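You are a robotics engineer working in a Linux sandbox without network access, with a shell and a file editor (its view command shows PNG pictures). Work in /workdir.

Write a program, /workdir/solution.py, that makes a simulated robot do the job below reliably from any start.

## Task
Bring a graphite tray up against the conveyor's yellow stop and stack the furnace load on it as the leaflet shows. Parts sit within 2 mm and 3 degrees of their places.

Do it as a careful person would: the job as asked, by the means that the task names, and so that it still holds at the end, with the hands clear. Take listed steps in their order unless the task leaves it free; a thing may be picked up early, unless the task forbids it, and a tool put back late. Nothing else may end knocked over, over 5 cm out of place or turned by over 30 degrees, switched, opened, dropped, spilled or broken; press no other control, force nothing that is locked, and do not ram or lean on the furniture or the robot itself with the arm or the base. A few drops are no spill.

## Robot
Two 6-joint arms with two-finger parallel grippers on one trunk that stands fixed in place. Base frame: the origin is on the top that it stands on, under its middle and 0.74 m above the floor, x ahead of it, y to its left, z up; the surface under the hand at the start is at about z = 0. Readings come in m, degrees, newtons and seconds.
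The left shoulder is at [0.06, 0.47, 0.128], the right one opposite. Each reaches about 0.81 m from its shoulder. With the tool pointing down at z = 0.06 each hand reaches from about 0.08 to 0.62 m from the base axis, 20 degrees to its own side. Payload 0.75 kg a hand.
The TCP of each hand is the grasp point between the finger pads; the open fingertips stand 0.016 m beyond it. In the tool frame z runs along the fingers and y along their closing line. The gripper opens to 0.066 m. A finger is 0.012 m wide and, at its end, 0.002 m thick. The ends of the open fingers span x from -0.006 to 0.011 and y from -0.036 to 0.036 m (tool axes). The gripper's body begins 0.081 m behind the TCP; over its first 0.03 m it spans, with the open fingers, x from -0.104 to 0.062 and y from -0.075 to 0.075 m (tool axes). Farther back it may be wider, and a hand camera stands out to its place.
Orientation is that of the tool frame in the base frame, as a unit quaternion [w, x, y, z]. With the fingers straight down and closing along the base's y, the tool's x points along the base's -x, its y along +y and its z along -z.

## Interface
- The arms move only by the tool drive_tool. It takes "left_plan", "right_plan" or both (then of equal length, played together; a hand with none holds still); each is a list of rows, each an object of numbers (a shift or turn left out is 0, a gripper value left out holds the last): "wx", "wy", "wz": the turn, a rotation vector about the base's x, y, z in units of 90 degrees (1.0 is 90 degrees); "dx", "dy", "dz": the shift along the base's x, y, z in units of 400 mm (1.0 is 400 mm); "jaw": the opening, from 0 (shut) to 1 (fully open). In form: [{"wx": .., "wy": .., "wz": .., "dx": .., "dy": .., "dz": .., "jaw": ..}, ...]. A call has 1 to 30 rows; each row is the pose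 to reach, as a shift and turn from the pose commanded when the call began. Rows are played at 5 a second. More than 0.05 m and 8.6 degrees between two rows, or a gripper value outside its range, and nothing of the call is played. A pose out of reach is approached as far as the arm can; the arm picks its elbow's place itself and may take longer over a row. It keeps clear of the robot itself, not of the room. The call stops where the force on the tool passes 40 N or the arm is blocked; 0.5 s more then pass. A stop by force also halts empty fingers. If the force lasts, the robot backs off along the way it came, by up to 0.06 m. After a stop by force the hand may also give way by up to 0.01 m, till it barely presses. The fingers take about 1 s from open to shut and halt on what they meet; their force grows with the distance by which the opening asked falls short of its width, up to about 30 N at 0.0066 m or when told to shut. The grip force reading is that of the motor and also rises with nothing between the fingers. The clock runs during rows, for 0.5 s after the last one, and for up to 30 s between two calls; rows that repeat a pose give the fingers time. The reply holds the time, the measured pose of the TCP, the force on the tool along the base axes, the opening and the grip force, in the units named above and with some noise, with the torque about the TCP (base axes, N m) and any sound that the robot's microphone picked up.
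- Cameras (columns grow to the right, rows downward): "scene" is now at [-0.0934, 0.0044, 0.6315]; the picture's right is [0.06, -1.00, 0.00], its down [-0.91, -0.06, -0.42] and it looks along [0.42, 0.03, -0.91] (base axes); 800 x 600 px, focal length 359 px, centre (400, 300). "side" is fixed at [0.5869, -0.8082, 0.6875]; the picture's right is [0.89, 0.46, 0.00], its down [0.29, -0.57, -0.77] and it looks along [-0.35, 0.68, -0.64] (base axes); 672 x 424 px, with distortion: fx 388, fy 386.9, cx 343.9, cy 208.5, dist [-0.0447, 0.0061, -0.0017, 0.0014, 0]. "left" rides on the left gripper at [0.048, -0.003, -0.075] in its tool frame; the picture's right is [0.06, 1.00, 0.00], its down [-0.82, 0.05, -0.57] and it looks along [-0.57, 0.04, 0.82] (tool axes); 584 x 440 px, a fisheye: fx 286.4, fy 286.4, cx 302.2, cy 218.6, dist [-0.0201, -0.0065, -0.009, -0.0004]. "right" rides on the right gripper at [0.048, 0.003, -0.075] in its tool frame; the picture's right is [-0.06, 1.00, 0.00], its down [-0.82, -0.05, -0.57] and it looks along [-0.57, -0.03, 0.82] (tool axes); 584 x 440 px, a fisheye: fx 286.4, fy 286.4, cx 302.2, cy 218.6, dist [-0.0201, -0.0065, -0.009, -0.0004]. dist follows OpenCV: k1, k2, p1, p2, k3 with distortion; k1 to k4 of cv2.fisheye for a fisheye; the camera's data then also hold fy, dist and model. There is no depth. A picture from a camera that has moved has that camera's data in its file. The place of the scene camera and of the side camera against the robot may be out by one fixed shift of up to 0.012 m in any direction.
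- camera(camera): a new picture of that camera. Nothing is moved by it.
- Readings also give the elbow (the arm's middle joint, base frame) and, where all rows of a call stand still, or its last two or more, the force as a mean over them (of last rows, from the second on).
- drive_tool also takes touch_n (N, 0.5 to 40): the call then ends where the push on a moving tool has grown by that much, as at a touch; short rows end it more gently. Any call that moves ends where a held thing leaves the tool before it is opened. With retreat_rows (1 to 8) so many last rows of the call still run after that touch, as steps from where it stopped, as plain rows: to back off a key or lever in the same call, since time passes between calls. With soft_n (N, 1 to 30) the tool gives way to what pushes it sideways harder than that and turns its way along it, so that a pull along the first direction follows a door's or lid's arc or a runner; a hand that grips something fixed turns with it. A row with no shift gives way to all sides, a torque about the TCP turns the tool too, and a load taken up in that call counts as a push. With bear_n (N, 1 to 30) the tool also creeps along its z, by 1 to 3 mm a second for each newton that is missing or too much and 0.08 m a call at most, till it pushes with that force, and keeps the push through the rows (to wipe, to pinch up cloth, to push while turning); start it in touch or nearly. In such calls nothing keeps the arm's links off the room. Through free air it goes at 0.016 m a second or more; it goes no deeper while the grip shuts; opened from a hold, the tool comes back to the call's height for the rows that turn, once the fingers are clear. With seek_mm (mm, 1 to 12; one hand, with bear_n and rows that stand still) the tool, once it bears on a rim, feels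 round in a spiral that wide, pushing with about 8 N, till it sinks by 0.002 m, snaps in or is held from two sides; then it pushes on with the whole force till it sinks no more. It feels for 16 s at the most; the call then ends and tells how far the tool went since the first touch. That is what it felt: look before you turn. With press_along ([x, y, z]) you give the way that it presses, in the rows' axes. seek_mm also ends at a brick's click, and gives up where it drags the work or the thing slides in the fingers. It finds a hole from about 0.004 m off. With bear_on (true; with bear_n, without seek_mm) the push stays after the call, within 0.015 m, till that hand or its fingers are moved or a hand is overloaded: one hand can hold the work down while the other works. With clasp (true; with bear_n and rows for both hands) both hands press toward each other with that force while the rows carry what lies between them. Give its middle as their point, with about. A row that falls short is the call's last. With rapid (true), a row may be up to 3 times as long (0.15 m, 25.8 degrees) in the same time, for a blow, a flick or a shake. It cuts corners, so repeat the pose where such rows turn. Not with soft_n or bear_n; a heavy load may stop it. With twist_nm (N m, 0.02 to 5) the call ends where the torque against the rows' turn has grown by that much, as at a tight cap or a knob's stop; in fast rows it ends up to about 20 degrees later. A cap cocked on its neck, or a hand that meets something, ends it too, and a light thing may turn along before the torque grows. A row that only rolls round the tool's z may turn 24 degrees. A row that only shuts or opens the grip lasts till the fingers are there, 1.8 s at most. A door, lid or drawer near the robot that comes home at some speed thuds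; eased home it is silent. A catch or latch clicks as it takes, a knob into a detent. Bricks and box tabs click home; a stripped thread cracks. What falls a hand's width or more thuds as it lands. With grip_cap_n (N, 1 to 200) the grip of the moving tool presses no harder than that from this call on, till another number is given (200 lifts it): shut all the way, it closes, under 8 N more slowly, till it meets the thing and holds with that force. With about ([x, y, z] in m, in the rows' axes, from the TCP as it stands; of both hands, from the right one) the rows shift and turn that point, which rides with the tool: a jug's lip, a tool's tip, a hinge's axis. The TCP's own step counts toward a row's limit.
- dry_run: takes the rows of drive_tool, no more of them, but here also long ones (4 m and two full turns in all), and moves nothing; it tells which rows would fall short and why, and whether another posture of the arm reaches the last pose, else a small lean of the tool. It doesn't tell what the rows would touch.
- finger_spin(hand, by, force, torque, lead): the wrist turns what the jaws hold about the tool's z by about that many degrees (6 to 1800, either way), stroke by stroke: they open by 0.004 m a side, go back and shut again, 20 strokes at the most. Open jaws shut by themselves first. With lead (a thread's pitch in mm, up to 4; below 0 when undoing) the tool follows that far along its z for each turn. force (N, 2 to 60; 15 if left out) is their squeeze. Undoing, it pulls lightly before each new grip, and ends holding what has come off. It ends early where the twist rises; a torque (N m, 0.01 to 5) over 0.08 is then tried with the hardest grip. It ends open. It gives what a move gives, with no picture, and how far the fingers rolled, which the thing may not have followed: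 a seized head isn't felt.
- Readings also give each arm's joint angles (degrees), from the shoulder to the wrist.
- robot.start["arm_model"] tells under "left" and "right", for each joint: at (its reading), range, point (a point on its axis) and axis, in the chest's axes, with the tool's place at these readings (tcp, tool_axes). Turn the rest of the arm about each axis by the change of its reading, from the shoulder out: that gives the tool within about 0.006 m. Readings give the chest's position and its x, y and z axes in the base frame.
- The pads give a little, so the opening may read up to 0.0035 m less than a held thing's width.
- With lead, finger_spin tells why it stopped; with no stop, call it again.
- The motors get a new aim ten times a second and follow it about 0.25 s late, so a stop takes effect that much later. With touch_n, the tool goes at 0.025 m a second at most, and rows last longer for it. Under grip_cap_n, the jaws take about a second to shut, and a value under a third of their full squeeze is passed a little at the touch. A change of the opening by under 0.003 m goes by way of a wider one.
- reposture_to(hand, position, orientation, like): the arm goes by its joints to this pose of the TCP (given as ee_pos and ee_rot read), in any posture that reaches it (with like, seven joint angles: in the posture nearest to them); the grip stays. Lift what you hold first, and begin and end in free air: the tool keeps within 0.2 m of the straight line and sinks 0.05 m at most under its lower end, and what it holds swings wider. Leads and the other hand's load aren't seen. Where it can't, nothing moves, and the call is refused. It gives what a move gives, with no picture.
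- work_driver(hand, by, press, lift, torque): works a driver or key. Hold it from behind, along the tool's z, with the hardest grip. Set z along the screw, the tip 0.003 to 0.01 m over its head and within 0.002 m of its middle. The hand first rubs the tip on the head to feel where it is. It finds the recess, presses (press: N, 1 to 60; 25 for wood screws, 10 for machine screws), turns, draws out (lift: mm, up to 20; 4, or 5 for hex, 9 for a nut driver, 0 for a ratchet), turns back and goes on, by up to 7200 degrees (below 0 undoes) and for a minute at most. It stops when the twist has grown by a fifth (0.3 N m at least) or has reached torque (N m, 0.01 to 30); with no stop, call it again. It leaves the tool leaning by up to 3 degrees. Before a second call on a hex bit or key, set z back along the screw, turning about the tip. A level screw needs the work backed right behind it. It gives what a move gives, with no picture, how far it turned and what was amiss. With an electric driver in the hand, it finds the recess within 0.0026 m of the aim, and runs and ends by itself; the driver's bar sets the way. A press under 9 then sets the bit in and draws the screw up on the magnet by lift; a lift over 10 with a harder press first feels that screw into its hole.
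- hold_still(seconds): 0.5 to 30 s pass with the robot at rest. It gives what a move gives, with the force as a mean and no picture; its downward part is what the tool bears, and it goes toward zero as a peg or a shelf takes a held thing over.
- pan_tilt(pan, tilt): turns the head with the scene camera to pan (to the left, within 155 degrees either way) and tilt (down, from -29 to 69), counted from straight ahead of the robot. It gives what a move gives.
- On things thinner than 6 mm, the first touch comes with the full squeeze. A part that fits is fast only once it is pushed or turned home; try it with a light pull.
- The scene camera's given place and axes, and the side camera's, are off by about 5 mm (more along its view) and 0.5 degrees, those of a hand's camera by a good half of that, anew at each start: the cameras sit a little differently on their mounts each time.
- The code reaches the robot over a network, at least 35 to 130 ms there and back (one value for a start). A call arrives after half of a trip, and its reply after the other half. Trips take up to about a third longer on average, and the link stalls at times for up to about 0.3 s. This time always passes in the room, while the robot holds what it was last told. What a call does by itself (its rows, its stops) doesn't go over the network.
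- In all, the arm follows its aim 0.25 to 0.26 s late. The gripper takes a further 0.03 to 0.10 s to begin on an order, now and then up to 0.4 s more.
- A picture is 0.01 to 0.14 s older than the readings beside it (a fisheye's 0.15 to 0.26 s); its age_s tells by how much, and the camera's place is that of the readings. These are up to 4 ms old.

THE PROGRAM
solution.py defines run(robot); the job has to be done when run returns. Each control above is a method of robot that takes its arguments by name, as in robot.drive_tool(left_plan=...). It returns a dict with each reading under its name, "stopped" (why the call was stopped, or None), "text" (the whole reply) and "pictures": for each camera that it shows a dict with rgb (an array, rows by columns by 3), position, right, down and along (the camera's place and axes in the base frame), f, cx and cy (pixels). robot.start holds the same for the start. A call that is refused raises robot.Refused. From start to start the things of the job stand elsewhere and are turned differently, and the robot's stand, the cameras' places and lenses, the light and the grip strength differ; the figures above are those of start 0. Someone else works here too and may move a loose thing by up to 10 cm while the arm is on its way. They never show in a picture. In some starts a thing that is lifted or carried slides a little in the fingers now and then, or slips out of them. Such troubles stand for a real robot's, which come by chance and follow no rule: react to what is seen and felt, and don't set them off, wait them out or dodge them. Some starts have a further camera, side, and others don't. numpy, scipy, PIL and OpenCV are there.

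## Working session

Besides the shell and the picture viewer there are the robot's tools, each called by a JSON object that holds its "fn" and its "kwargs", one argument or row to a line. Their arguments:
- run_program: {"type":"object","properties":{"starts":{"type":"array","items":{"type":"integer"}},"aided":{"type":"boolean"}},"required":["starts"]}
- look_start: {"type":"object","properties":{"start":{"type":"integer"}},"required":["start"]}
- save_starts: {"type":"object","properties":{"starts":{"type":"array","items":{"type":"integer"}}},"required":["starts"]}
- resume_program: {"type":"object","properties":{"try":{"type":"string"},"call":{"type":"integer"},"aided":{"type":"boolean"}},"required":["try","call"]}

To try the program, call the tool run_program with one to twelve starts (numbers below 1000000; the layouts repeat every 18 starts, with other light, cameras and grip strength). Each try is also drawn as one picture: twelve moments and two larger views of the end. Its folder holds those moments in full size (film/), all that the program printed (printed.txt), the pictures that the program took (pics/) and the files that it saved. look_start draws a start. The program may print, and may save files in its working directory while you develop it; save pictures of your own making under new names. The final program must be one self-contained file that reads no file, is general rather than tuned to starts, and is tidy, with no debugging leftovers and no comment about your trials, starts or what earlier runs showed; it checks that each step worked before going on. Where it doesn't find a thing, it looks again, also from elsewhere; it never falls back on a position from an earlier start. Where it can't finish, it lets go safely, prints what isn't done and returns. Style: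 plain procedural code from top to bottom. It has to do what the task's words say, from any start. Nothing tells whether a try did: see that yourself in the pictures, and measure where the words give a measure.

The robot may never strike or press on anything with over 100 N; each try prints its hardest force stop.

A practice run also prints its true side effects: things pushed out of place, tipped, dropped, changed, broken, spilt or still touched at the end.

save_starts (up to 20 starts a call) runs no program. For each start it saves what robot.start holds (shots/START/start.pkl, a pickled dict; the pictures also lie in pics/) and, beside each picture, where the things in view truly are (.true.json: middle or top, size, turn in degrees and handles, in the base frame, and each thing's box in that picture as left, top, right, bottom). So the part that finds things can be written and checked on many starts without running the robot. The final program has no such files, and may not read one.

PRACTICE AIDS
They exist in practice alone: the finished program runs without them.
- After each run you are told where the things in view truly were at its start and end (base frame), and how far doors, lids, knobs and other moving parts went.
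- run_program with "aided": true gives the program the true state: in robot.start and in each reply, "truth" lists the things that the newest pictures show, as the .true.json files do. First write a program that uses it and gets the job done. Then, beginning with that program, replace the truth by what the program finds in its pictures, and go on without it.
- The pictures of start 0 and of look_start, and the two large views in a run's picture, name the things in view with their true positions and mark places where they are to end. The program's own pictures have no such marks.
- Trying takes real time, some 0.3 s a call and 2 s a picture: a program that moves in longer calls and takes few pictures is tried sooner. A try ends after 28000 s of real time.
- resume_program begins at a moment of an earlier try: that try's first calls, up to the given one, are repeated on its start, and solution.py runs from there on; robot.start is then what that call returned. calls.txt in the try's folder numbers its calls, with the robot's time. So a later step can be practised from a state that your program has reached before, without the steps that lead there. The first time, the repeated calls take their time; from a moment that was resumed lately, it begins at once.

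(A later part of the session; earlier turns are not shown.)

{"fn": "run_program", "kwargs": {
  "starts": [112,113,114,115,116,117,118,119,120,121,122,124],
  "aided": true
}}

```text
start 112: the program ran to its end; ended at 1047 s after 550 calls; force stops 0; side effects: none; picture: runs/035_start112/film.png
truly, at the start (base frame, m): pocketed graphite tray middle [0.3, 0.165, 0.06], turned -89.0 degrees; pocketed graphite tray middle [0.3, 0.448, 0.06], turned -91.0 degrees; thick iron ring middle [0.226, -0.187, 0.007], turned 127.0 degrees; flanged iron bush middle [0.408, -0.176, 0.011], turned -10.0 degrees; thick iron ring middle [0.106, -0.076, 0.007], turned -85.0 degrees; flanged iron bush middle [0.429, -0.242, 0.011], turned 94.0 degrees; thick iron ring middle [0.109, -0.269, 0.007], turned 20.0 degrees; flanged iron bush middle [0.322, -0.391, 0.011], turned 65.0 degrees; thick iron ring middle [0.327, -0.088, 0.007], turned 112.0 degrees; flanged iron bush middle [0.484, -0.035, 0.011], turned 13.0 degrees; thick iron ring middle [0.347, -0.21, 0.007], turned -175.0 degrees; flanged iron bush middle [0.324, -0.445, 0.011], turned -178.0 degrees; thick iron ring middle [0.283, -0.158, 0.007], turned 35.0 degrees; flanged iron bush middle [0.479, -0.098, 0.011], turned -55.0 degrees; ceramic post middle [0.478, -0.409, 0.02], turned 112.0 degrees; ceramic post middle [0.164, 0.018, 0.02], turned -38.0 degrees
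truly, at the end (base frame, m): pocketed graphite tray middle [0.3, 0.079, 0.06], turned -90.0 degrees; pocketed graphite tray middle [0.3, 0.079, 0.098], turned -89.0 degrees; thick iron ring middle [0.348, 0.079, 0.057], turned 142.0 degrees; flanged iron bush middle [0.347, 0.139, 0.099], turned 65.0 degrees; thick iron ring middle [0.348, 0.138, 0.057], turned -26.0 degrees; flanged iron bush middle [0.348, 0.08, 0.099], turned 133.0 degrees; thick iron ring middle [0.252, 0.021, 0.057], turned 21.0 degrees; flanged iron bush middle [0.348, 0.021, 0.099], turned 109.0 degrees; thick iron ring middle [0.349, 0.022, 0.057], turned 88.0 degrees; flanged iron bush middle [0.252, 0.078, 0.099], turned 29.0 degrees; thick iron ring middle [0.252, 0.138, 0.057], turned -149.0 degrees; flanged iron bush middle [0.253, 0.022, 0.099], turned -117.0 degrees; thick iron ring middle [0.252, 0.078, 0.057], turned 52.0 degrees; flanged iron bush middle [0.252, 0.138, 0.099], turned -25.0 degrees; ceramic post middle [0.234, 0.183, 0.07], turned -158.0 degrees; ceramic post middle [0.366, 0.184, 0.07], turned -75.0 degrees
[550 1047s] travel right [ 340.1 -470.1  220. ] q [  1. -94.  97.  -2.  89.   7.] miss [-0.22 -0.67  0.35  0.37 -0.05 -0.04]
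The load is stacked against the stop.

start 113: the program ran to its end; ended at 1038 s after 548 calls; force stops 0; side effects: none; picture: runs/035_start113/film.png
truly, at the start (base frame, m): pocketed graphite tray middle [0.3, 0.065, 0.06], turned -89.0 degrees; pocketed graphite tray middle [0.3, 0.348, 0.06], turned -91.0 degrees; thick iron ring middle [0.135, -0.171, 0.007], turned -69.0 degrees; flanged iron bush middle [0.414, -0.27, 0.011], turned 44.0 degrees; thick iron ring middle [0.168, -0.284, 0.007], turned -144.0 degrees; flanged iron bush middle [0.551, -0.517, 0.011], turned 25.0 degrees; thick iron ring middle [0.133, -0.347, 0.007], turned -61.0 degrees; flanged iron bush middle [0.438, -0.382, 0.011], turned 80.0 degrees; thick iron ring middle [0.259, -0.202, 0.007], turned -161.0 degrees; flanged iron bush middle [0.433, 0.05, 0.011], turned 90.0 degrees; thick iron ring middle [0.302, -0.267, 0.007], turned 154.0 degrees; flanged iron bush middle [0.1, -0.049, 0.011], turned 160.0 degrees; thick iron ring middle [0.298, -0.388, 0.007], turned 29.0 degrees; flanged iron bush middle [0.202, -0.355, 0.011], turned 108.0 degrees; ceramic post middle [0.233, -0.536, 0.02], turned -36.0 degrees; ceramic post middle [0.308, -0.471, 0.02], turned -60.0 degrees
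truly, at the end (base frame, m): pocketed graphite tray middle [0.299, -0.021, 0.06], turned -90.0 degrees; pocketed graphite tray middle [0.299, -0.021, 0.098], turned -90.0 degrees; thick iron ring middle [0.348, 0.038, 0.057], turned -82.0 degrees; flanged iron bush middle [0.347, -0.02, 0.099], turned 67.0 degrees; flanged iron bush middle [0.346, -0.079, 0.099], turned 88.0 degrees; thick iron ring middle [0.252, -0.079, 0.057], turned -61.0 degrees; flanged iron bush middle [0.251, -0.021, 0.099], turned 135.0 degrees; flanged iron bush middle [0.346, 0.038, 0.099], turned 22.0 degrees; thick iron ring middle [0.347, -0.022, 0.057], turned 161.0 degrees; flanged iron bush middle [0.25, 0.038, 0.099], turned 122.0 degrees; thick iron ring middle [0.252, 0.036, 0.057], turned 82.0 degrees; flanged iron bush middle [0.25, -0.08, 0.099], turned 136.0 degrees; ceramic post middle [0.233, -0.125, 0.07], turned 63.0 degrees; ceramic post middle [0.365, -0.125, 0.07], turned 0.0 degrees; ceramic post middle [0.366, 0.083, 0.07], turned -174.0 degrees; ceramic post middle [0.233, 0.083, 0.07], turned -110.0 degrees
[548 1038s] travel right [ 340. -470.  220.] q [ -2. -94.  96.   3.  87.  -3.] miss [-0.19 -0.12 -0.32  0.19  0.51 -0.03]
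The load is stacked against the stop.

start 114: the program ran to its end; ended at 1199 s after 623 calls; force stops 0; side effects: none; picture: runs/035_start114/film.png
truly, at the start (base frame, m): pocketed graphite tray middle [0.3, 0.165, 0.06], turned -89.0 degrees; pocketed graphite tray middle [0.3, 0.448, 0.06], turned -91.0 degrees; thick iron ring middle [0.164, -0.14, 0.007], turned 0.0 degrees; flanged iron bush middle [0.113, -0.024, 0.011], turned -4.0 degrees; thick iron ring middle [0.257, -0.268, 0.007], turned 164.0 degrees; flanged iron bush middle [0.361, -0.222, 0.011], turned 177.0 degrees; thick iron ring middle [0.115, -0.191, 0.007], turned -107.0 degrees; flanged iron bush middle [0.33, -0.275, 0.011], turned 175.0 degrees; thick iron ring middle [0.161, -0.063, 0.007], turned 177.0 degrees; flanged iron bush middle [0.045, -0.112, 0.011], turned -19.0 degrees; thick iron ring middle [0.329, -0.087, 0.007], turned -149.0 degrees; flanged iron bush middle [0.388, -0.128, 0.011], turned 84.0 degrees; thick iron ring middle [0.359, -0.398, 0.007], turned 113.0 degrees; flanged iron bush middle [0.495, -0.123, 0.011], turned 45.0 degrees; ceramic post middle [0.069, -0.204, 0.02], turned 75.0 degrees; ceramic post middle [0.046, -0.298, 0.02], turned -39.0 degrees
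truly, at the end (base frame, m): pocketed graphite tray middle [0.301, 0.079, 0.06], turned -90.0 degrees; pocketed graphite tray middle [0.301, 0.08, 0.098], turned -90.0 degrees; thick iron ring middle [0.252, 0.138, 0.057], turned 31.0 degrees; flanged iron bush middle [0.348, 0.139, 0.099], turned -25.0 degrees; thick iron ring middle [0.254, 0.08, 0.057], turned -173.0 degrees; flanged iron bush middle [0.349, 0.022, 0.099], turned -155.0 degrees; thick iron ring middle [0.349, 0.021, 0.057], turned -106.0 degrees; flanged iron bush middle [0.252, 0.079, 0.099], turned -149.0 degrees; thick iron ring middle [0.348, 0.137, 0.057], turned -100.0 degrees; flanged iron bush middle [0.252, 0.138, 0.099], turned -24.0 degrees; thick iron ring middle [0.254, 0.021, 0.057], turned -171.0 degrees; flanged iron bush middle [0.349, 0.081, 0.099], turned 98.0 degrees; thick iron ring middle [0.349, 0.08, 0.057], turned 166.0 degrees; flanged iron bush middle [0.253, 0.022, 0.099], turned 53.0 degrees; ceramic post middle [0.366, 0.184, 0.07], turned 120.0 degrees; ceramic post middle [0.235, -0.025, 0.07], turned -61.0 degrees
[623 1199s] travel right [ 339.9 -470.   220. ] q [ -1. -94.  96.  -1.  89.  -5.] miss [-0.06 -0.39 -0.43 -0.25  0.15  0.19]
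The load is stacked against the stop.

start 115: the program ran to its end; ended at 1073 s after 582 calls; force stops 0; side effects: none; picture: runs/035_start115/film.png
truly, at the start (base frame, m): pocketed graphite tray middle [0.3, 0.115, 0.06], turned -89.0 degrees; pocketed graphite tray middle [0.3, 0.398, 0.06], turned -91.0 degrees; thick iron ring middle [0.075, -0.187, 0.007], turned -10.0 degrees; flanged iron bush middle [0.577, -0.31, 0.011], turned 161.0 degrees; thick iron ring middle [0.151, -0.224, 0.007], turned 161.0 degrees; flanged iron bush middle [0.177, -0.157, 0.011], turned -132.0 degrees; thick iron ring middle [0.047, -0.323, 0.007], turned -81.0 degrees; flanged iron bush middle [0.489, -0.445, 0.011], turned -147.0 degrees; thick iron ring middle [0.213, -0.233, 0.007], turned 144.0 degrees; flanged iron bush middle [0.238, -0.328, 0.011], turned -125.0 degrees; thick iron ring middle [0.411, -0.261, 0.007], turned 172.0 degrees; flanged iron bush middle [0.529, -0.179, 0.011], turned 40.0 degrees; thick iron ring middle [0.157, -0.371, 0.007], turned 103.0 degrees; flanged iron bush middle [0.496, -0.337, 0.011], turned -114.0 degrees; ceramic post middle [0.532, -0.101, 0.02], turned 149.0 degrees; ceramic post middle [0.369, -0.146, 0.02], turned 104.0 degrees
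truly, at the end (base frame, m): pocketed graphite tray middle [0.3, 0.03, 0.06], turned -90.0 degrees; pocketed graphite tray middle [0.3, 0.03, 0.098], turned -91.0 degrees; thick iron ring middle [0.252, 0.088, 0.057], turned -27.0 degrees; flanged iron bush middle [0.252, 0.029, 0.099], turned -140.0 degrees; thick iron ring middle [0.253, 0.03, 0.057], turned 159.0 degrees; flanged iron bush middle [0.252, 0.087, 0.099], turned -135.0 degrees; thick iron ring middle [0.252, -0.029, 0.057], turned -88.0 degrees; flanged iron bush middle [0.347, -0.029, 0.099], turned -88.0 degrees; thick iron ring middle [0.347, 0.03, 0.057], turned 142.0 degrees; flanged iron bush middle [0.251, -0.029, 0.099], turned -104.0 degrees; thick iron ring middle [0.349, 0.088, 0.057], turned -159.0 degrees; flanged iron bush middle [0.348, 0.087, 0.099], turned 74.0 degrees; thick iron ring middle [0.348, -0.029, 0.057], turned -144.0 degrees; flanged iron bush middle [0.348, 0.029, 0.099], turned -71.0 degrees; ceramic post middle [0.233, -0.074, 0.07], turned 155.0 degrees; ceramic post middle [0.235, 0.134, 0.07], turned 119.0 degrees
[582 1073s] travel right [ 339.9 -469.9  220. ] q [  1. -93.  95.  -3.  87.   3.] miss [-0.06 -0.36 -0.33 -0.08  0.17 -0.26]
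The load is stacked against the stop.

start 116: the program ran to its end; ended at 1201 s after 592 calls; force stops 0; side effects: none; picture: runs/035_start116/film.png
truly, at the start (base frame, m): pocketed graphite tray middle [0.3, 0.115, 0.06], turned -89.0 degrees; pocketed graphite tray middle [0.3, 0.398, 0.06], turned -91.0 degrees; thick iron ring middle [0.075, -0.13, 0.007], turned -125.0 degrees; flanged iron bush middle [0.567, -0.284, 0.011], turned 148.0 degrees; thick iron ring middle [0.159, -0.261, 0.007], turned 2.0 degrees; flanged iron bush middle [0.596, -0.219, 0.011], turned -123.0 degrees; thick iron ring middle [0.065, -0.256, 0.007], turned -102.0 degrees; flanged iron bush middle [0.468, -0.322, 0.011], turned 17.0 degrees; thick iron ring middle [0.279, -0.152, 0.007], turned 43.0 degrees; flanged iron bush middle [0.354, -0.172, 0.011], turned -53.0 degrees; thick iron ring middle [0.315, -0.255, 0.007], turned 65.0 degrees; flanged iron bush middle [0.231, -0.242, 0.011], turned 113.0 degrees; thick iron ring middle [0.315, -0.35, 0.007], turned 13.0 degrees; flanged iron bush middle [0.213, -0.431, 0.011], turned 96.0 degrees; ceramic post middle [0.186, -0.171, 0.02], turned -133.0 degrees; ceramic post middle [0.573, -0.165, 0.02], turned 59.0 degrees
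truly, at the end (base frame, m): pocketed graphite tray middle [0.301, 0.03, 0.06], turned -90.0 degrees; pocketed graphite tray middle [0.301, 0.029, 0.098], turned -90.0 degrees; thick iron ring middle [0.347, 0.089, 0.057], turned -101.0 degrees; flanged iron bush middle [0.252, 0.087, 0.099], turned -159.0 degrees; thick iron ring middle [0.349, -0.029, 0.057], turned -5.0 degrees; flanged iron bush middle [0.348, -0.028, 0.099], turned -101.0 degrees; thick iron ring middle [0.253, -0.029, 0.057], turned -125.0 degrees; flanged iron bush middle [0.348, 0.028, 0.099], turned 61.0 degrees; thick iron ring middle [0.254, 0.03, 0.057], turned 22.0 degrees; flanged iron bush middle [0.349, 0.088, 0.099], turned -39.0 degrees; thick iron ring middle [0.253, 0.088, 0.057], turned 84.0 degrees; flanged iron bush middle [0.252, 0.03, 0.099], turned 137.0 degrees; thick iron ring middle [0.348, 0.03, 0.057], turned 44.0 degrees; flanged iron bush middle [0.252, -0.03, 0.099], turned 138.0 degrees; ceramic post middle [0.366, 0.134, 0.07], turned -80.0 degrees; ceramic post middle [0.234, -0.075, 0.07], turned 119.0 degrees
[592 1201s] travel right [ 340. -470.  220.] q [ -1. -94.  96.   1.  87.  -3.] miss [-0.43 -0.06 -0.33  0.48  0.35 -0.43]
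The load is stacked against the stop.

start 117: the program ran to its end; ended at 1686 s after 886 calls; force stops 0; side effects: none; picture: runs/035_start117/film.png
truly, at the start (base frame, m): pocketed graphite tray middle [0.3, 0.115, 0.06], turned -89.0 degrees; pocketed graphite tray middle [0.3, 0.398, 0.06], turned -91.0 degrees; thick iron ring middle [0.183, -0.169, 0.007], turned -61.0 degrees; flanged iron bush middle [0.482, -0.263, 0.011], turned 53.0 degrees; thick iron ring middle [0.218, -0.26, 0.007], turned -54.0 degrees; flanged iron bush middle [0.172, 0.052, 0.011], turned 2.0 degrees; thick iron ring middle [0.128, -0.274, 0.007], turned -75.0 degrees; flanged iron bush middle [0.125, -0.089, 0.011], turned 154.0 degrees; thick iron ring middle [0.326, -0.164, 0.007], turned -3.0 degrees; flanged iron bush middle [0.507, -0.119, 0.011], turned -123.0 degrees; thick iron ring middle [0.326, -0.226, 0.007], turned -143.0 degrees; flanged iron bush middle [0.302, -0.435, 0.011], turned 177.0 degrees; thick iron ring middle [0.412, -0.292, 0.007], turned -156.0 degrees; flanged iron bush middle [0.022, -0.329, 0.011], turned -140.0 degrees; ceramic post middle [0.172, -0.371, 0.02], turned 124.0 degrees; ceramic post middle [0.451, -0.431, 0.02], turned 116.0 degrees
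truly, at the end (base frame, m): pocketed graphite tray middle [0.3, 0.029, 0.06], turned -90.0 degrees; pocketed graphite tray middle [0.299, 0.029, 0.098], turned -90.0 degrees; thick iron ring middle [0.253, 0.029, 0.057], turned -52.0 degrees; flanged iron bush middle [0.25, 0.031, 0.099], turned 69.0 degrees; thick iron ring middle [0.348, -0.029, 0.057], turned -48.0 degrees; flanged iron bush middle [0.251, 0.089, 0.099], turned -74.0 degrees; thick iron ring middle [0.251, -0.029, 0.057], turned -82.0 degrees; flanged iron bush middle [0.346, 0.087, 0.099], turned -152.0 degrees; thick iron ring middle [0.349, 0.088, 0.057], turned 14.0 degrees; flanged iron bush middle [0.347, 0.029, 0.099], turned -92.0 degrees; thick iron ring middle [0.253, 0.088, 0.057], turned -122.0 degrees; flanged iron bush middle [0.348, -0.029, 0.099], turned -129.0 degrees; thick iron ring middle [0.349, 0.029, 0.057], turned -126.0 degrees; flanged iron bush middle [0.251, -0.029, 0.099], turned 177.0 degrees; ceramic post middle [0.233, -0.075, 0.07], turned 178.0 degrees; ceramic post middle [0.365, -0.075, 0.07], turned -175.0 degrees
[886 1686s] travel right [ 340.  -470.1  220. ] q [ -0. -94.  96.  -0.  89.  -2.] miss [-0.13 -0.63  0.26  0.01  0.19  0.36]
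The load is stacked against the stop.

start 118: the program ran to its end; ended at 1116 s after 566 calls; force stops 0; side effects: none; picture: runs/035_start118/film.png
truly, at the start (base frame, m): pocketed graphite tray middle [0.3, 0.165, 0.06], turned -89.0 degrees; pocketed graphite tray middle [0.3, 0.448, 0.06], turned -91.0 degrees; thick iron ring middle [0.13, -0.06, 0.007], turned 109.0 degrees; flanged iron bush middle [0.559, -0.374, 0.011], turned -97.0 degrees; thick iron ring middle [0.021, -0.111, 0.007], turned -164.0 degrees; flanged iron bush middle [0.398, -0.43, 0.011], turned -85.0 degrees; thick iron ring middle [0.267, -0.411, 0.007], turned -74.0 degrees; flanged iron bush middle [0.424, -0.363, 0.011], turned -84.0 degrees; thick iron ring middle [0.225, -0.093, 0.007], turned -16.0 degrees; flanged iron bush middle [0.449, -0.29, 0.011], turned -57.0 degrees; thick iron ring middle [0.28, -0.172, 0.007], turned -102.0 degrees; flanged iron bush middle [0.325, -0.113, 0.011], turned 105.0 degrees; thick iron ring middle [0.346, -0.325, 0.007], turned -107.0 degrees; flanged iron bush middle [0.332, -0.39, 0.011], turned 14.0 degrees; ceramic post middle [0.397, -0.167, 0.02], turned -159.0 degrees; ceramic post middle [0.195, -0.16, 0.02], turned 110.0 degrees
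truly, at the end (base frame, m): pocketed graphite tray middle [0.3, 0.08, 0.06], turned -90.0 degrees; pocketed graphite tray middle [0.3, 0.08, 0.098], turned -90.0 degrees; thick iron ring middle [0.349, 0.138, 0.057], turned 146.0 degrees; flanged iron bush middle [0.348, 0.079, 0.099], turned -51.0 degrees; thick iron ring middle [0.349, 0.022, 0.057], turned 165.0 degrees; flanged iron bush middle [0.253, 0.08, 0.099], turned -10.0 degrees; thick iron ring middle [0.251, 0.021, 0.057], turned -22.0 degrees; flanged iron bush middle [0.348, 0.138, 0.099], turned 13.0 degrees; thick iron ring middle [0.253, 0.081, 0.057], turned -38.0 degrees; flanged iron bush middle [0.349, 0.021, 0.099], turned -13.0 degrees; thick iron ring middle [0.348, 0.081, 0.057], turned -88.0 degrees; flanged iron bush middle [0.252, 0.023, 0.099], turned 99.0 degrees; thick iron ring middle [0.253, 0.139, 0.057], turned -68.0 degrees; flanged iron bush middle [0.252, 0.139, 0.099], turned 105.0 degrees; ceramic post middle [0.365, -0.025, 0.07], turned -144.0 degrees; ceramic post middle [0.366, 0.184, 0.07], turned 141.0 degrees
[566 1116s] travel right [ 340. -470.  220.] q [ -1. -95.  97.   1.  88.  -3.] miss [-0.58 -0.6  -0.23  0.3   0.14 -0.58]
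The load is stacked against the stop.

start 119: the program ran to its end; ended at 1831 s after 949 calls; force stops 0; side effects: none; picture: runs/035_start119/film.png
truly, at the start (base frame, m): pocketed graphite tray middle [0.3, 0.115, 0.06], turned -89.0 degrees; pocketed graphite tray middle [0.3, 0.398, 0.06], turned -91.0 degrees; thick iron ring middle [0.064, -0.066, 0.007], turned -73.0 degrees; flanged iron bush middle [0.116, 0.093, 0.011], turned -33.0 degrees; thick iron ring middle [0.177, -0.242, 0.007], turned 112.0 degrees; flanged iron bush middle [0.441, -0.377, 0.011], turned 94.0 degrees; thick iron ring middle [0.068, -0.329, 0.007], turned -116.0 degrees; flanged iron bush middle [0.249, -0.316, 0.011], turned -99.0 degrees; thick iron ring middle [0.139, -0.067, 0.007], turned 33.0 degrees; flanged iron bush middle [0.426, -0.037, 0.011], turned 111.0 degrees; thick iron ring middle [0.396, -0.26, 0.007], turned -155.0 degrees; flanged iron bush middle [0.322, -0.324, 0.011], turned -79.0 degrees; thick iron ring middle [0.187, -0.379, 0.007], turned -2.0 degrees; flanged iron bush middle [0.6, -0.331, 0.011], turned -100.0 degrees; ceramic post middle [0.303, -0.479, 0.02], turned -36.0 degrees; ceramic post middle [0.39, -0.381, 0.02], turned -16.0 degrees
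truly, at the end (base frame, m): pocketed graphite tray middle [0.3, 0.03, 0.06], turned -90.0 degrees; pocketed graphite tray middle [0.299, 0.03, 0.098], turned -90.0 degrees; thick iron ring middle [0.348, -0.028, 0.057], turned -110.0 degrees; flanged iron bush middle [0.347, 0.088, 0.099], turned -29.0 degrees; thick iron ring middle [0.348, 0.029, 0.057], turned 112.0 degrees; flanged iron bush middle [0.251, 0.03, 0.099], turned 123.0 degrees; thick iron ring middle [0.251, -0.029, 0.057], turned -138.0 degrees; flanged iron bush middle [0.252, -0.029, 0.099], turned -77.0 degrees; thick iron ring middle [0.346, 0.089, 0.057], turned -20.0 degrees; flanged iron bush middle [0.347, -0.029, 0.099], turned 168.0 degrees; thick iron ring middle [0.251, 0.087, 0.057], turned -130.0 degrees; flanged iron bush middle [0.348, 0.03, 0.099], turned -48.0 degrees; thick iron ring middle [0.252, 0.028, 0.057], turned 142.0 degrees; flanged iron bush middle [0.251, 0.089, 0.099], turned -47.0 degrees; ceramic post middle [0.366, -0.074, 0.07], turned 33.0 degrees; ceramic post middle [0.233, 0.134, 0.07], turned 44.0 degrees
[949 1831s] travel right [ 340. -470.  220.] q [ -3. -93.  96.   3.  89.  -2.] miss [-0.1  -0.49  0.18  0.14 -0.03  0.06]
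The load is stacked against the stop.

start 120: the program ran to its end; ended at 1174 s after 615 calls; force stops 0; side effects: none; picture: runs/035_start120/film.png
truly, at the start (base frame, m): pocketed graphite tray middle [0.3, 0.115, 0.06], turned -89.0 degrees; pocketed graphite tray middle [0.3, 0.398, 0.06], turned -91.0 degrees; thick iron ring middle [0.073, -0.224, 0.007], turned -72.0 degrees; flanged iron bush middle [0.158, -0.038, 0.011], turned -174.0 degrees; thick iron ring middle [0.197, -0.315, 0.007], turned -3.0 degrees; flanged iron bush middle [0.361, -0.176, 0.011], turned 70.0 degrees; thick iron ring middle [0.24, -0.396, 0.007], turned -81.0 degrees; flanged iron bush middle [0.554, -0.16, 0.011], turned 36.0 degrees; thick iron ring middle [0.195, -0.154, 0.007], turned -49.0 degrees; flanged iron bush middle [0.136, -0.319, 0.011], turned -31.0 degrees; thick iron ring middle [0.214, -0.254, 0.007], turned 144.0 degrees; flanged iron bush middle [0.339, -0.303, 0.011], turned -83.0 degrees; thick iron ring middle [0.283, -0.295, 0.007], turned 158.0 degrees; flanged iron bush middle [0.36, -0.357, 0.011], turned -47.0 degrees; ceramic post middle [0.492, -0.324, 0.02], turned 153.0 degrees; ceramic post middle [0.489, -0.094, 0.02], turned 55.0 degrees
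truly, at the end (base frame, m): pocketed graphite tray middle [0.3, 0.03, 0.06], turned -90.0 degrees; pocketed graphite tray middle [0.299, 0.029, 0.098], turned -90.0 degrees; thick iron ring middle [0.252, 0.029, 0.057], turned -96.0 degrees; flanged iron bush middle [0.347, 0.088, 0.099], turned 148.0 degrees; thick iron ring middle [0.347, -0.03, 0.057], turned 6.0 degrees; flanged iron bush middle [0.252, 0.03, 0.099], turned 93.0 degrees; thick iron ring middle [0.251, -0.029, 0.057], turned -37.0 degrees; flanged iron bush middle [0.346, 0.028, 0.099], turned 60.0 degrees; thick iron ring middle [0.347, 0.086, 0.057], turned -45.0 degrees; flanged iron bush middle [0.252, -0.03, 0.099], turned -25.0 degrees; thick iron ring middle [0.347, 0.029, 0.057], turned 142.0 degrees; flanged iron bush middle [0.252, 0.088, 0.099], turned -41.0 degrees; thick iron ring middle [0.253, 0.087, 0.057], turned 164.0 degrees; flanged iron bush middle [0.348, -0.029, 0.099], turned -12.0 degrees; ceramic post middle [0.365, 0.133, 0.07], turned -113.0 degrees; ceramic post middle [0.365, -0.075, 0.07], turned 48.0 degrees
[615 1174s] travel right [ 340. -470.  220.] q [ -0. -94.  96.   1.  87.  -2.] miss [-0.07 -0.51 -0.22  0.14  0.46  0.07]
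The load is stacked against the stop.

start 121: the program ran to its end; ended at 1089 s after 555 calls; force stops 0; side effects: none; picture: runs/035_start121/film.png
truly, at the start (base frame, m): pocketed graphite tray middle [0.3, 0.115, 0.06], turned -89.0 degrees; pocketed graphite tray middle [0.3, 0.398, 0.06], turned -91.0 degrees; thick iron ring middle [0.098, 0.011, 0.007], turned 66.0 degrees; flanged iron bush middle [0.182, -0.166, 0.011], turned 0.0 degrees; thick iron ring middle [0.158, -0.307, 0.007], turned 51.0 degrees; flanged iron bush middle [0.302, -0.438, 0.011], turned 173.0 degrees; thick iron ring middle [0.236, -0.225, 0.007], turned -15.0 degrees; flanged iron bush middle [0.345, -0.492, 0.011], turned 47.0 degrees; thick iron ring middle [0.398, -0.24, 0.007], turned 49.0 degrees; flanged iron bush middle [0.422, 0.101, 0.011], turned -72.0 degrees; thick iron ring middle [0.239, -0.282, 0.007], turned -175.0 degrees; flanged iron bush middle [0.129, -0.23, 0.011], turned 64.0 degrees; thick iron ring middle [0.399, -0.3, 0.007], turned 150.0 degrees; flanged iron bush middle [0.213, -0.482, 0.011], turned -157.0 degrees; ceramic post middle [0.433, -0.492, 0.02], turned 47.0 degrees; ceramic post middle [0.522, -0.384, 0.02], turned -4.0 degrees
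truly, at the end (base frame, m): pocketed graphite tray middle [0.3, 0.03, 0.06], turned -90.0 degrees; pocketed graphite tray middle [0.299, 0.029, 0.098], turned -90.0 degrees; thick iron ring middle [0.347, 0.088, 0.057], turned 6.0 degrees; flanged iron bush middle [0.252, 0.087, 0.099], turned 0.0 degrees; flanged iron bush middle [0.347, -0.029, 0.099], turned -143.0 degrees; thick iron ring middle [0.347, 0.028, 0.057], turned -14.0 degrees; flanged iron bush middle [0.348, 0.029, 0.099], turned 107.0 degrees; thick iron ring middle [0.347, -0.029, 0.057], turned 65.0 degrees; flanged iron bush middle [0.347, 0.088, 0.099], turned -125.0 degrees; thick iron ring middle [0.252, 0.03, 0.057], turned -146.0 degrees; flanged iron bush middle [0.251, 0.028, 0.099], turned -2.0 degrees; thick iron ring middle [0.252, 0.088, 0.057], turned -163.0 degrees; flanged iron bush middle [0.25, -0.03, 0.099], turned -90.0 degrees; ceramic post middle [0.365, 0.134, 0.07], turned 167.0 degrees; ceramic post middle [0.233, 0.133, 0.07], turned 56.0 degrees; ceramic post middle [0.233, -0.074, 0.07], turned 29.0 degrees
[555 1088s] travel right [ 340.1 -470.   220. ] q [  1. -94.  97.  -3.  88.   3.] miss [-0.34 -0.72  0.11  0.14  0.04 -0.32]
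The load is stacked against the stop.

start 122: the program ran to its end; ended at 967 s after 529 calls; force stops 0; side effects: none; picture: runs/035_start122/film.png
truly, at the start (base frame, m): pocketed graphite tray middle [0.302, 0.121, 0.06], turned -89.0 degrees; pocketed graphite tray middle [0.3, 0.398, 0.06], turned -91.0 degrees; thick iron ring middle [0.083, -0.087, 0.007], turned -101.0 degrees; flanged iron bush middle [0.258, -0.382, 0.011], turned -112.0 degrees; thick iron ring middle [0.151, -0.131, 0.007], turned 180.0 degrees; flanged iron bush middle [0.172, -0.021, 0.011], turned -38.0 degrees; thick iron ring middle [0.221, -0.314, 0.007], turned -77.0 degrees; flanged iron bush middle [0.567, -0.25, 0.011], turned 120.0 degrees; thick iron ring middle [0.263, -0.192, 0.007], turned -161.0 degrees; flanged iron bush middle [0.381, -0.363, 0.011], turned 110.0 degrees; thick iron ring middle [0.316, -0.274, 0.007], turned -178.0 degrees; flanged iron bush middle [0.566, -0.316, 0.011], turned 59.0 degrees; thick iron ring middle [0.368, -0.218, 0.007], turned -34.0 degrees; flanged iron bush middle [0.141, -0.227, 0.011], turned -30.0 degrees; ceramic post middle [0.305, -0.134, 0.02], turned -151.0 degrees; ceramic post middle [0.445, -0.123, 0.02], turned -114.0 degrees
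truly, at the end (base frame, m): pocketed graphite tray middle [0.3, 0.029, 0.06], turned -90.0 degrees; pocketed graphite tray middle [0.299, 0.029, 0.098], turned -90.0 degrees; thick iron ring middle [0.347, 0.088, 0.057], turned -101.0 degrees; flanged iron bush middle [0.251, -0.029, 0.099], turned -60.0 degrees; thick iron ring middle [0.252, 0.088, 0.057], turned -173.0 degrees; flanged iron bush middle [0.347, 0.087, 0.099], turned -97.0 degrees; thick iron ring middle [0.252, -0.03, 0.057], turned -63.0 degrees; flanged iron bush middle [0.251, 0.028, 0.099], turned 174.0 degrees; thick iron ring middle [0.347, 0.028, 0.057], turned -146.0 degrees; flanged iron bush middle [0.348, 0.028, 0.099], turned 156.0 degrees; thick iron ring middle [0.252, 0.029, 0.057], turned -141.0 degrees; flanged iron bush middle [0.252, 0.087, 0.099], turned 110.0 degrees; thick iron ring middle [0.347, -0.029, 0.057], turned -12.0 degrees; flanged iron bush middle [0.348, -0.028, 0.099], turned -53.0 degrees; ceramic post middle [0.234, 0.134, 0.07], turned -151.0 degrees; ceramic post middle [0.365, 0.134, 0.07], turned 171.0 degrees
[529 967s] travel right [ 340.  -470.1  220. ] q [ -2. -94.  97.   5.  88.  -3.] miss [-0.05 -0.29 -0.25  0.03  0.31 -0.02]
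The load is stacked against the stop.

start 124: the program ran to its end; ended at 1027 s after 572 calls; force stops 0; side effects: none; picture: runs/035_start124/film.png
truly, at the start (base frame, m): pocketed graphite tray middle [0.3, 0.065, 0.06], turned -89.0 degrees; pocketed graphite tray middle [0.3, 0.348, 0.06], turned -91.0 degrees; thick iron ring middle [0.257, -0.312, 0.007], turned 30.0 degrees; flanged iron bush middle [0.109, -0.122, 0.011], turned -87.0 degrees; thick iron ring middle [0.13, -0.3, 0.007], turned -17.0 degrees; flanged iron bush middle [0.421, -0.401, 0.011], turned -13.0 degrees; thick iron ring middle [0.208, -0.405, 0.007], turned -103.0 degrees; flanged iron bush middle [0.287, -0.454, 0.011], turned 63.0 degrees; thick iron ring middle [0.161, -0.202, 0.007], turned -84.0 degrees; flanged iron bush middle [0.226, -0.25, 0.011], turned 9.0 degrees; thick iron ring middle [0.359, -0.315, 0.007], turned -13.0 degrees; flanged iron bush middle [0.329, -0.234, 0.011], turned -156.0 degrees; thick iron ring middle [0.291, -0.394, 0.007], turned -162.0 degrees; flanged iron bush middle [0.436, -0.077, 0.011], turned 167.0 degrees; ceramic post middle [0.47, -0.182, 0.02], turned 72.0 degrees; ceramic post middle [0.405, -0.252, 0.02], turned -176.0 degrees
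truly, at the end (base frame, m): pocketed graphite tray middle [0.299, -0.02, 0.06], turned -90.0 degrees; pocketed graphite tray middle [0.299, -0.02, 0.098], turned -90.0 degrees; thick iron ring middle [0.348, -0.021, 0.057], turned 45.0 degrees; flanged iron bush middle [0.346, 0.037, 0.099], turned -58.0 degrees; flanged iron bush middle [0.251, -0.021, 0.099], turned 38.0 degrees; thick iron ring middle [0.252, -0.078, 0.057], turned -66.0 degrees; flanged iron bush middle [0.348, -0.079, 0.099], turned 120.0 degrees; thick iron ring middle [0.251, 0.037, 0.057], turned -85.0 degrees; flanged iron bush middle [0.251, -0.079, 0.099], turned 25.0 degrees; thick iron ring middle [0.347, 0.038, 0.057], turned 16.0 degrees; flanged iron bush middle [0.347, -0.021, 0.099], turned -142.0 degrees; thick iron ring middle [0.252, -0.021, 0.057], turned -110.0 degrees; flanged iron bush middle [0.252, 0.038, 0.099], turned -140.0 degrees; ceramic post middle [0.365, -0.124, 0.07], turned 111.0 degrees; ceramic post middle [0.365, 0.083, 0.07], turned -146.0 degrees; ceramic post middle [0.232, 0.083, 0.07], turned 32.0 degrees
[572 1027s] travel right [ 339.8 -469.9  220. ] q [ -1. -94.  96.   1.  88.   2.] miss [-0.16 -0.23 -0.15  0.08  0.36 -0.01]
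The load is stacked against the stop.
```

```bash
cd /workdir; for f in runs/035_start*/log.txt; do echo == $f; grep -E "Setback|REDO|hook" $f | cut -c1-150; grep GAUGE $f | tail -1; done; python tmp/verify.py 035 | head -14
```

```text
== runs/035_start112/log.txt
[548 1040s] GAUGE True [0.32 0.18 0.18 0.21] lower [ 0.15 -0.03]
== runs/035_start113/log.txt
[546 1031s] GAUGE True [-0.76  0.07 -0.4   0.04] lower [-0.36  0.03]
== runs/035_start114/log.txt
[535 1016s]   OFF bush [-48.  58.] REDO 1 1.03 4 [-0.9   0.35] [1.12 0.66 0.48 0.37] ([251, 139, 101], 6, -24.0)
[571 1086s]   OFF bush [-48.  58.] REDO 2 1.05 4 [-0.92  0.31] [1.2  0.71 0.55 0.42] ([251, 138, 101], 6, -24.0)
[621 1192s] GAUGE True [1.23 0.79 0.47 0.4 ] lower [0.77 0.39]
== runs/035_start115/log.txt
Setback: the two trays were not found.
Setback: the ring has been moved.
Setback: the ring is no longer where it was.
[264 487s]   OFF ring [ 48. -58.] REDO 1 1.72 5 [ 1.52 -0.81] [0. 0.] ([350, -30, 59], 7, -145.0)
[580 1066s] GAUGE True [-0.31  0.58 -0.67  0.36] lower [0.36 0.22]
== runs/035_start116/log.txt
[590 1194s] GAUGE True [ 0.55 -0.68 -0.3  -0.77] lower [0.85 0.09]
== runs/035_start117/log.txt
[562 1089s]   OFF bush [48. 58.] REDO 1 2.34 4 [-0.45  0.21] [-1.1  -0.49 -1.86  0.11] ([346, 87, 99], 0, -165.0)
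[562 1089s]   OFF bush [-48.  58.] REDO 1 2.20 4 [-0.32  0.44] [-1.1  -0.51 -1.86 -0.71] ([250, 88, 99], 0, -66.0)
[562 1089s]   OFF bush [-48.   0.] REDO 1 1.67 5 [-0.16  0.03] [-1.09 -0.51 -1.37 -0.71] ([250, 29, 99], 0, 97.0)
[562 1089s]   OFF bush [-48. -58.] REDO 1 2.14 6 [-0.73 -0.63] [-1.08 -0.51 -0.87 -0.7 ] ([250, -30, 99], 0, 171.0)
[651 1249s]   OFF bush [-48.   0.] REDO 1 0.00 0 None [-1.09 -0.51 -1.37 -0.71] ([249, 36, 102], 11, 76.0)
[735 1397s]   OFF bush [48. 58.] REDO 2 2.39 4 [-0.52  0.1 ] [-1.01 -0.02 -1.78  0.58] ([346, 87, 99], 0, -159.0)
[735 1397s]   OFF bush [-48.  58.] REDO 2 2.32 5 [-0.55  0.33] [-1.   -0.08 -1.77 -0.28] ([250, 88, 99], 0, -61.0)
[820 1559s]   OFF bush [-48.  58.] REDO 2 0.00 0 None [-1.   -0.08 -1.77 -0.28] ([247, 98, 102], 0, -61.0)
[884 1679s] GAUGE True [-0.72  0.21 -1.01  0.41] lower [ 0.28 -0.22]
== runs/035_start118/log.txt
[564 1109s] GAUGE True [ 0.12  1.21 -0.43  0.54] lower [0.55 0.66]
== runs/035_start119/log.txt
Setback: the ring is no longer where it was.
[386 752s]   OFF post [-66. 104.] REDO 1 1.73 4 [0.63 1.61] [0. 0.] ([232, 134, 70], 0, 45.0)
[622 1188s]   OFF bush [-48.  58.] REDO 1 1.75 4 [1.04 0.03] [-0.45  1.09  0.2   1.21] ([252, 88, 99], 0, -47.0)
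[658 1258s]   OFF bush [48. 58.] REDO 1 1.78 5 [0.02 0.65] [-0.54  1.06  0.11  0.68] ([347, 89, 99], 0, -13.0)
[699 1341s]   OFF bush [48. 58.] REDO 2 2.15 4 [-0.7   0.54] [-0.61  1.17  0.04  0.8 ] ([346, 89, 99], 0, -18.0)
[699 1341s]   OFF bush [-48.  58.] REDO 2 2.04 8 [-0.9   0.18] [-0.61  1.19  0.04  1.32] ([250, 88, 99], 0, -47.0)
[754 1437s]   OFF bush [48. 58.] REDO 3 2.47 4 [-0.63  0.97] [-0.7   1.12 -0.05  0.74] ([346, 89, 99], 0, -23.0)
Setback: the parts do not stay in their places.
[795 1519s]   OFF bush [-48.   0.] REDO 1 1.71 14 [-0.83 -0.54] [-0.74  1.22 -0.39  1.35] ([250, 29, 99], 0, 145.0)
[835 1598s]   OFF bush [-48.   0.] REDO 2 2.83 4 [-0.92  1.02] [-0.72  1.29 -0.38  1.41] ([250, 31, 99], 0, 146.0)
[872 1673s]   OFF bush [-48.   0.] REDO 3 2.54 4 [-0.44  0.91] [-0.72  1.36 -0.37  1.49] ([251, 31, 99], 0, 140.0)
[913 1755s]   OFF bush [-48.   0.] REDO 4 3.03 4 [-0.92  1.31] [-0.66  1.27 -0.32  1.4 ] ([250, 31, 99], 0, 132.0)
Setback: the parts do not stay in their places.
[947 1824s] GAUGE True [-0.68  1.3  -0.33  1.18] lower [-0.33  0.13]
== runs/035_start120/log.txt
Setback: the ring is no longer where it was.
[386 735s]   OFF post [ 66. 104.] REDO 1 1.67 4 [0.03 1.67] [0. 0.] ([365, 134, 70], 0, -111.0)
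[613 1167s] GAUGE True [-0.27  0.03 -0.05  0.38] lower [-0.22 -0.34]
== runs/035_start121/log.txt
[553 1082s] GAUGE True [-0.86 -0.05 -0.32 -0.16] lower [-0.53  0.11]
== runs/035_start122/log.txt
Setback: the tray cannot be made out.
[527 960s] GAUGE True [-0.78 -0.37 -0.18 -0.21] lower [-0.6  -0.16]
== runs/035_start124/log.txt
Setback: the right arm was stopped (stopped in row 2 (right hand): the held thing left the tool; the commanded pose is now the measured one).
Setback: the right arm was stopped (stopped in row 12 (right hand): the held thing left the tool; the commanded pose is now the measured one).
[532 943s]   OFF bush [48. 58.] REDO 1 2.03 4 [0.   0.91] [-1.29  0.66 -0.41  0.03] ([347, 38, 99], 0, -58.0)
[570 1020s] GAUGE True [-1.07  0.52 -0.5   0.14] lower [-0.56  0.38]
035_start112 6 resid [0.05 0.14] [0.2  0.39] max meas C 1.64 B 1.4 true C 1.89
035_start113 6 resid [0.88 0.41] [0.26 0.66] max meas C 1.35 B 1.01 true C 2.44
035_start114 6 resid [ 0.42 -0.05] [0.44 0.39] max meas C 1.58 B 0.85 true C 1.89
035_start115 6 resid [0.05 0.67] [0.3  0.23] max meas C 0.85 B 0.82 true C 1.08
035_start116 6 resid [ 0.19 -0.2 ] [0.43 0.45] max meas C 1.58 B 1.61 true C 1.4
035_start117 6 resid [0.52 0.13] [0.3  0.67] max meas C 1.58 B 2.04 true C 2.56
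035_start118 6 resid [0.19 0.51] [0.14 0.53] max meas C 1.65 B 1.02 true C 1.6
035_start119 6 resid [0.28 0.82] [0.23 0.46] max meas C 1.75 B 1.82 true C 1.89
035_start120 6 resid [0.56 0.4 ] [0.37 0.44] max meas C 1.03 B 1.4 true C 2.44
035_start121 6 resid [0.24 0.38] [0.25 0.47] max meas C 1.53 B 1.21 true C 2.44
035_start122 6 resid [-0.11  0.28] [0.27 0.32] max meas C 1.39 B 1.17 true C 1.72
035_start124 6 resid [0.12 0.73] [0.32 0.31] max meas C 1.65 B 0.75 true C 2.04
all [0.28 0.35] [0.28 0.47] true sd [-0.46  0.  ] [0.78 0.81]
[-48. -58.] [0.2  0.74] [0.33 0.46] true [-0.5 -0.4]
```

```bash
cd /workdir && ls && wc -l src/*.py main.py && cat mk.sh build.sh && ls runs | tail -30
```

```text
__pycache__
build.sh
dbg.py
devlib.py
ed.py
exp1.py
exp10.py
exp2.py
exp3.py
exp4.py
exp5.py
exp6.py
exp7.py
exp8.py
exp9.py
expfull.py
frozen
geo.py
hooks.py
kin.py
main.py
mk.sh
mont.py
pics
replay.py
runs
shots
solution.py
src
start0
tmp
vis.py
   377 src/a_base.py
   300 src/b_arm.py
   728 src/c_see.py
   738 src/d_job.py
  2143 main.py
  4286 total
# usage: mk.sh experiment.py  -> solution.py that runs a frozen copy of main.py with logging
cd /workdir; sh build.sh; n=$(date +%H%M%S); mkdir -p frozen/$n; cp main.py hooks.py dbg.py frozen/$n/; cp $1 frozen/$n/exp.py
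cat > solution.py <<EOT
import os; os.environ['OMP_NUM_THREADS']='1'; os.environ['OPENBLAS_NUM_THREADS']='1'
import sys, traceback; sys.path.insert(0,'/workdir/frozen/$n')
import main, hooks, dbg, exp, cv2
cv2.setNumThreads(1)
def run(robot):
    r=dbg.Tap(robot); out=sys.stdout; sys.stdout=open('log.txt','w'); hooks.install(main,r)
    try: exp.job(main,r)
    except Exception: traceback.print_exc(file=sys.stdout)
    sys.stdout.close(); sys.stdout=out
    print(''.join(l[:150] for l in open('log.txt').readlines()[-2:]))
EOT
cd /workdir; cat src/a_base.py src/b_arm.py src/c_see.py src/d_job.py > main.py
033_start2006
033_start2007
033_start2008
033_start2009
033_start2010
033_start2011
034_start100
034_start101
034_start102
034_start103
034_start104
034_start105
034_start106
034_start107
034_start108
034_start109
034_start110
034_start111
035_start112
035_start113
035_start114
035_start115
035_start116
035_start117
035_start118
035_start119
035_start120
035_start121
035_start122
035_start124
```

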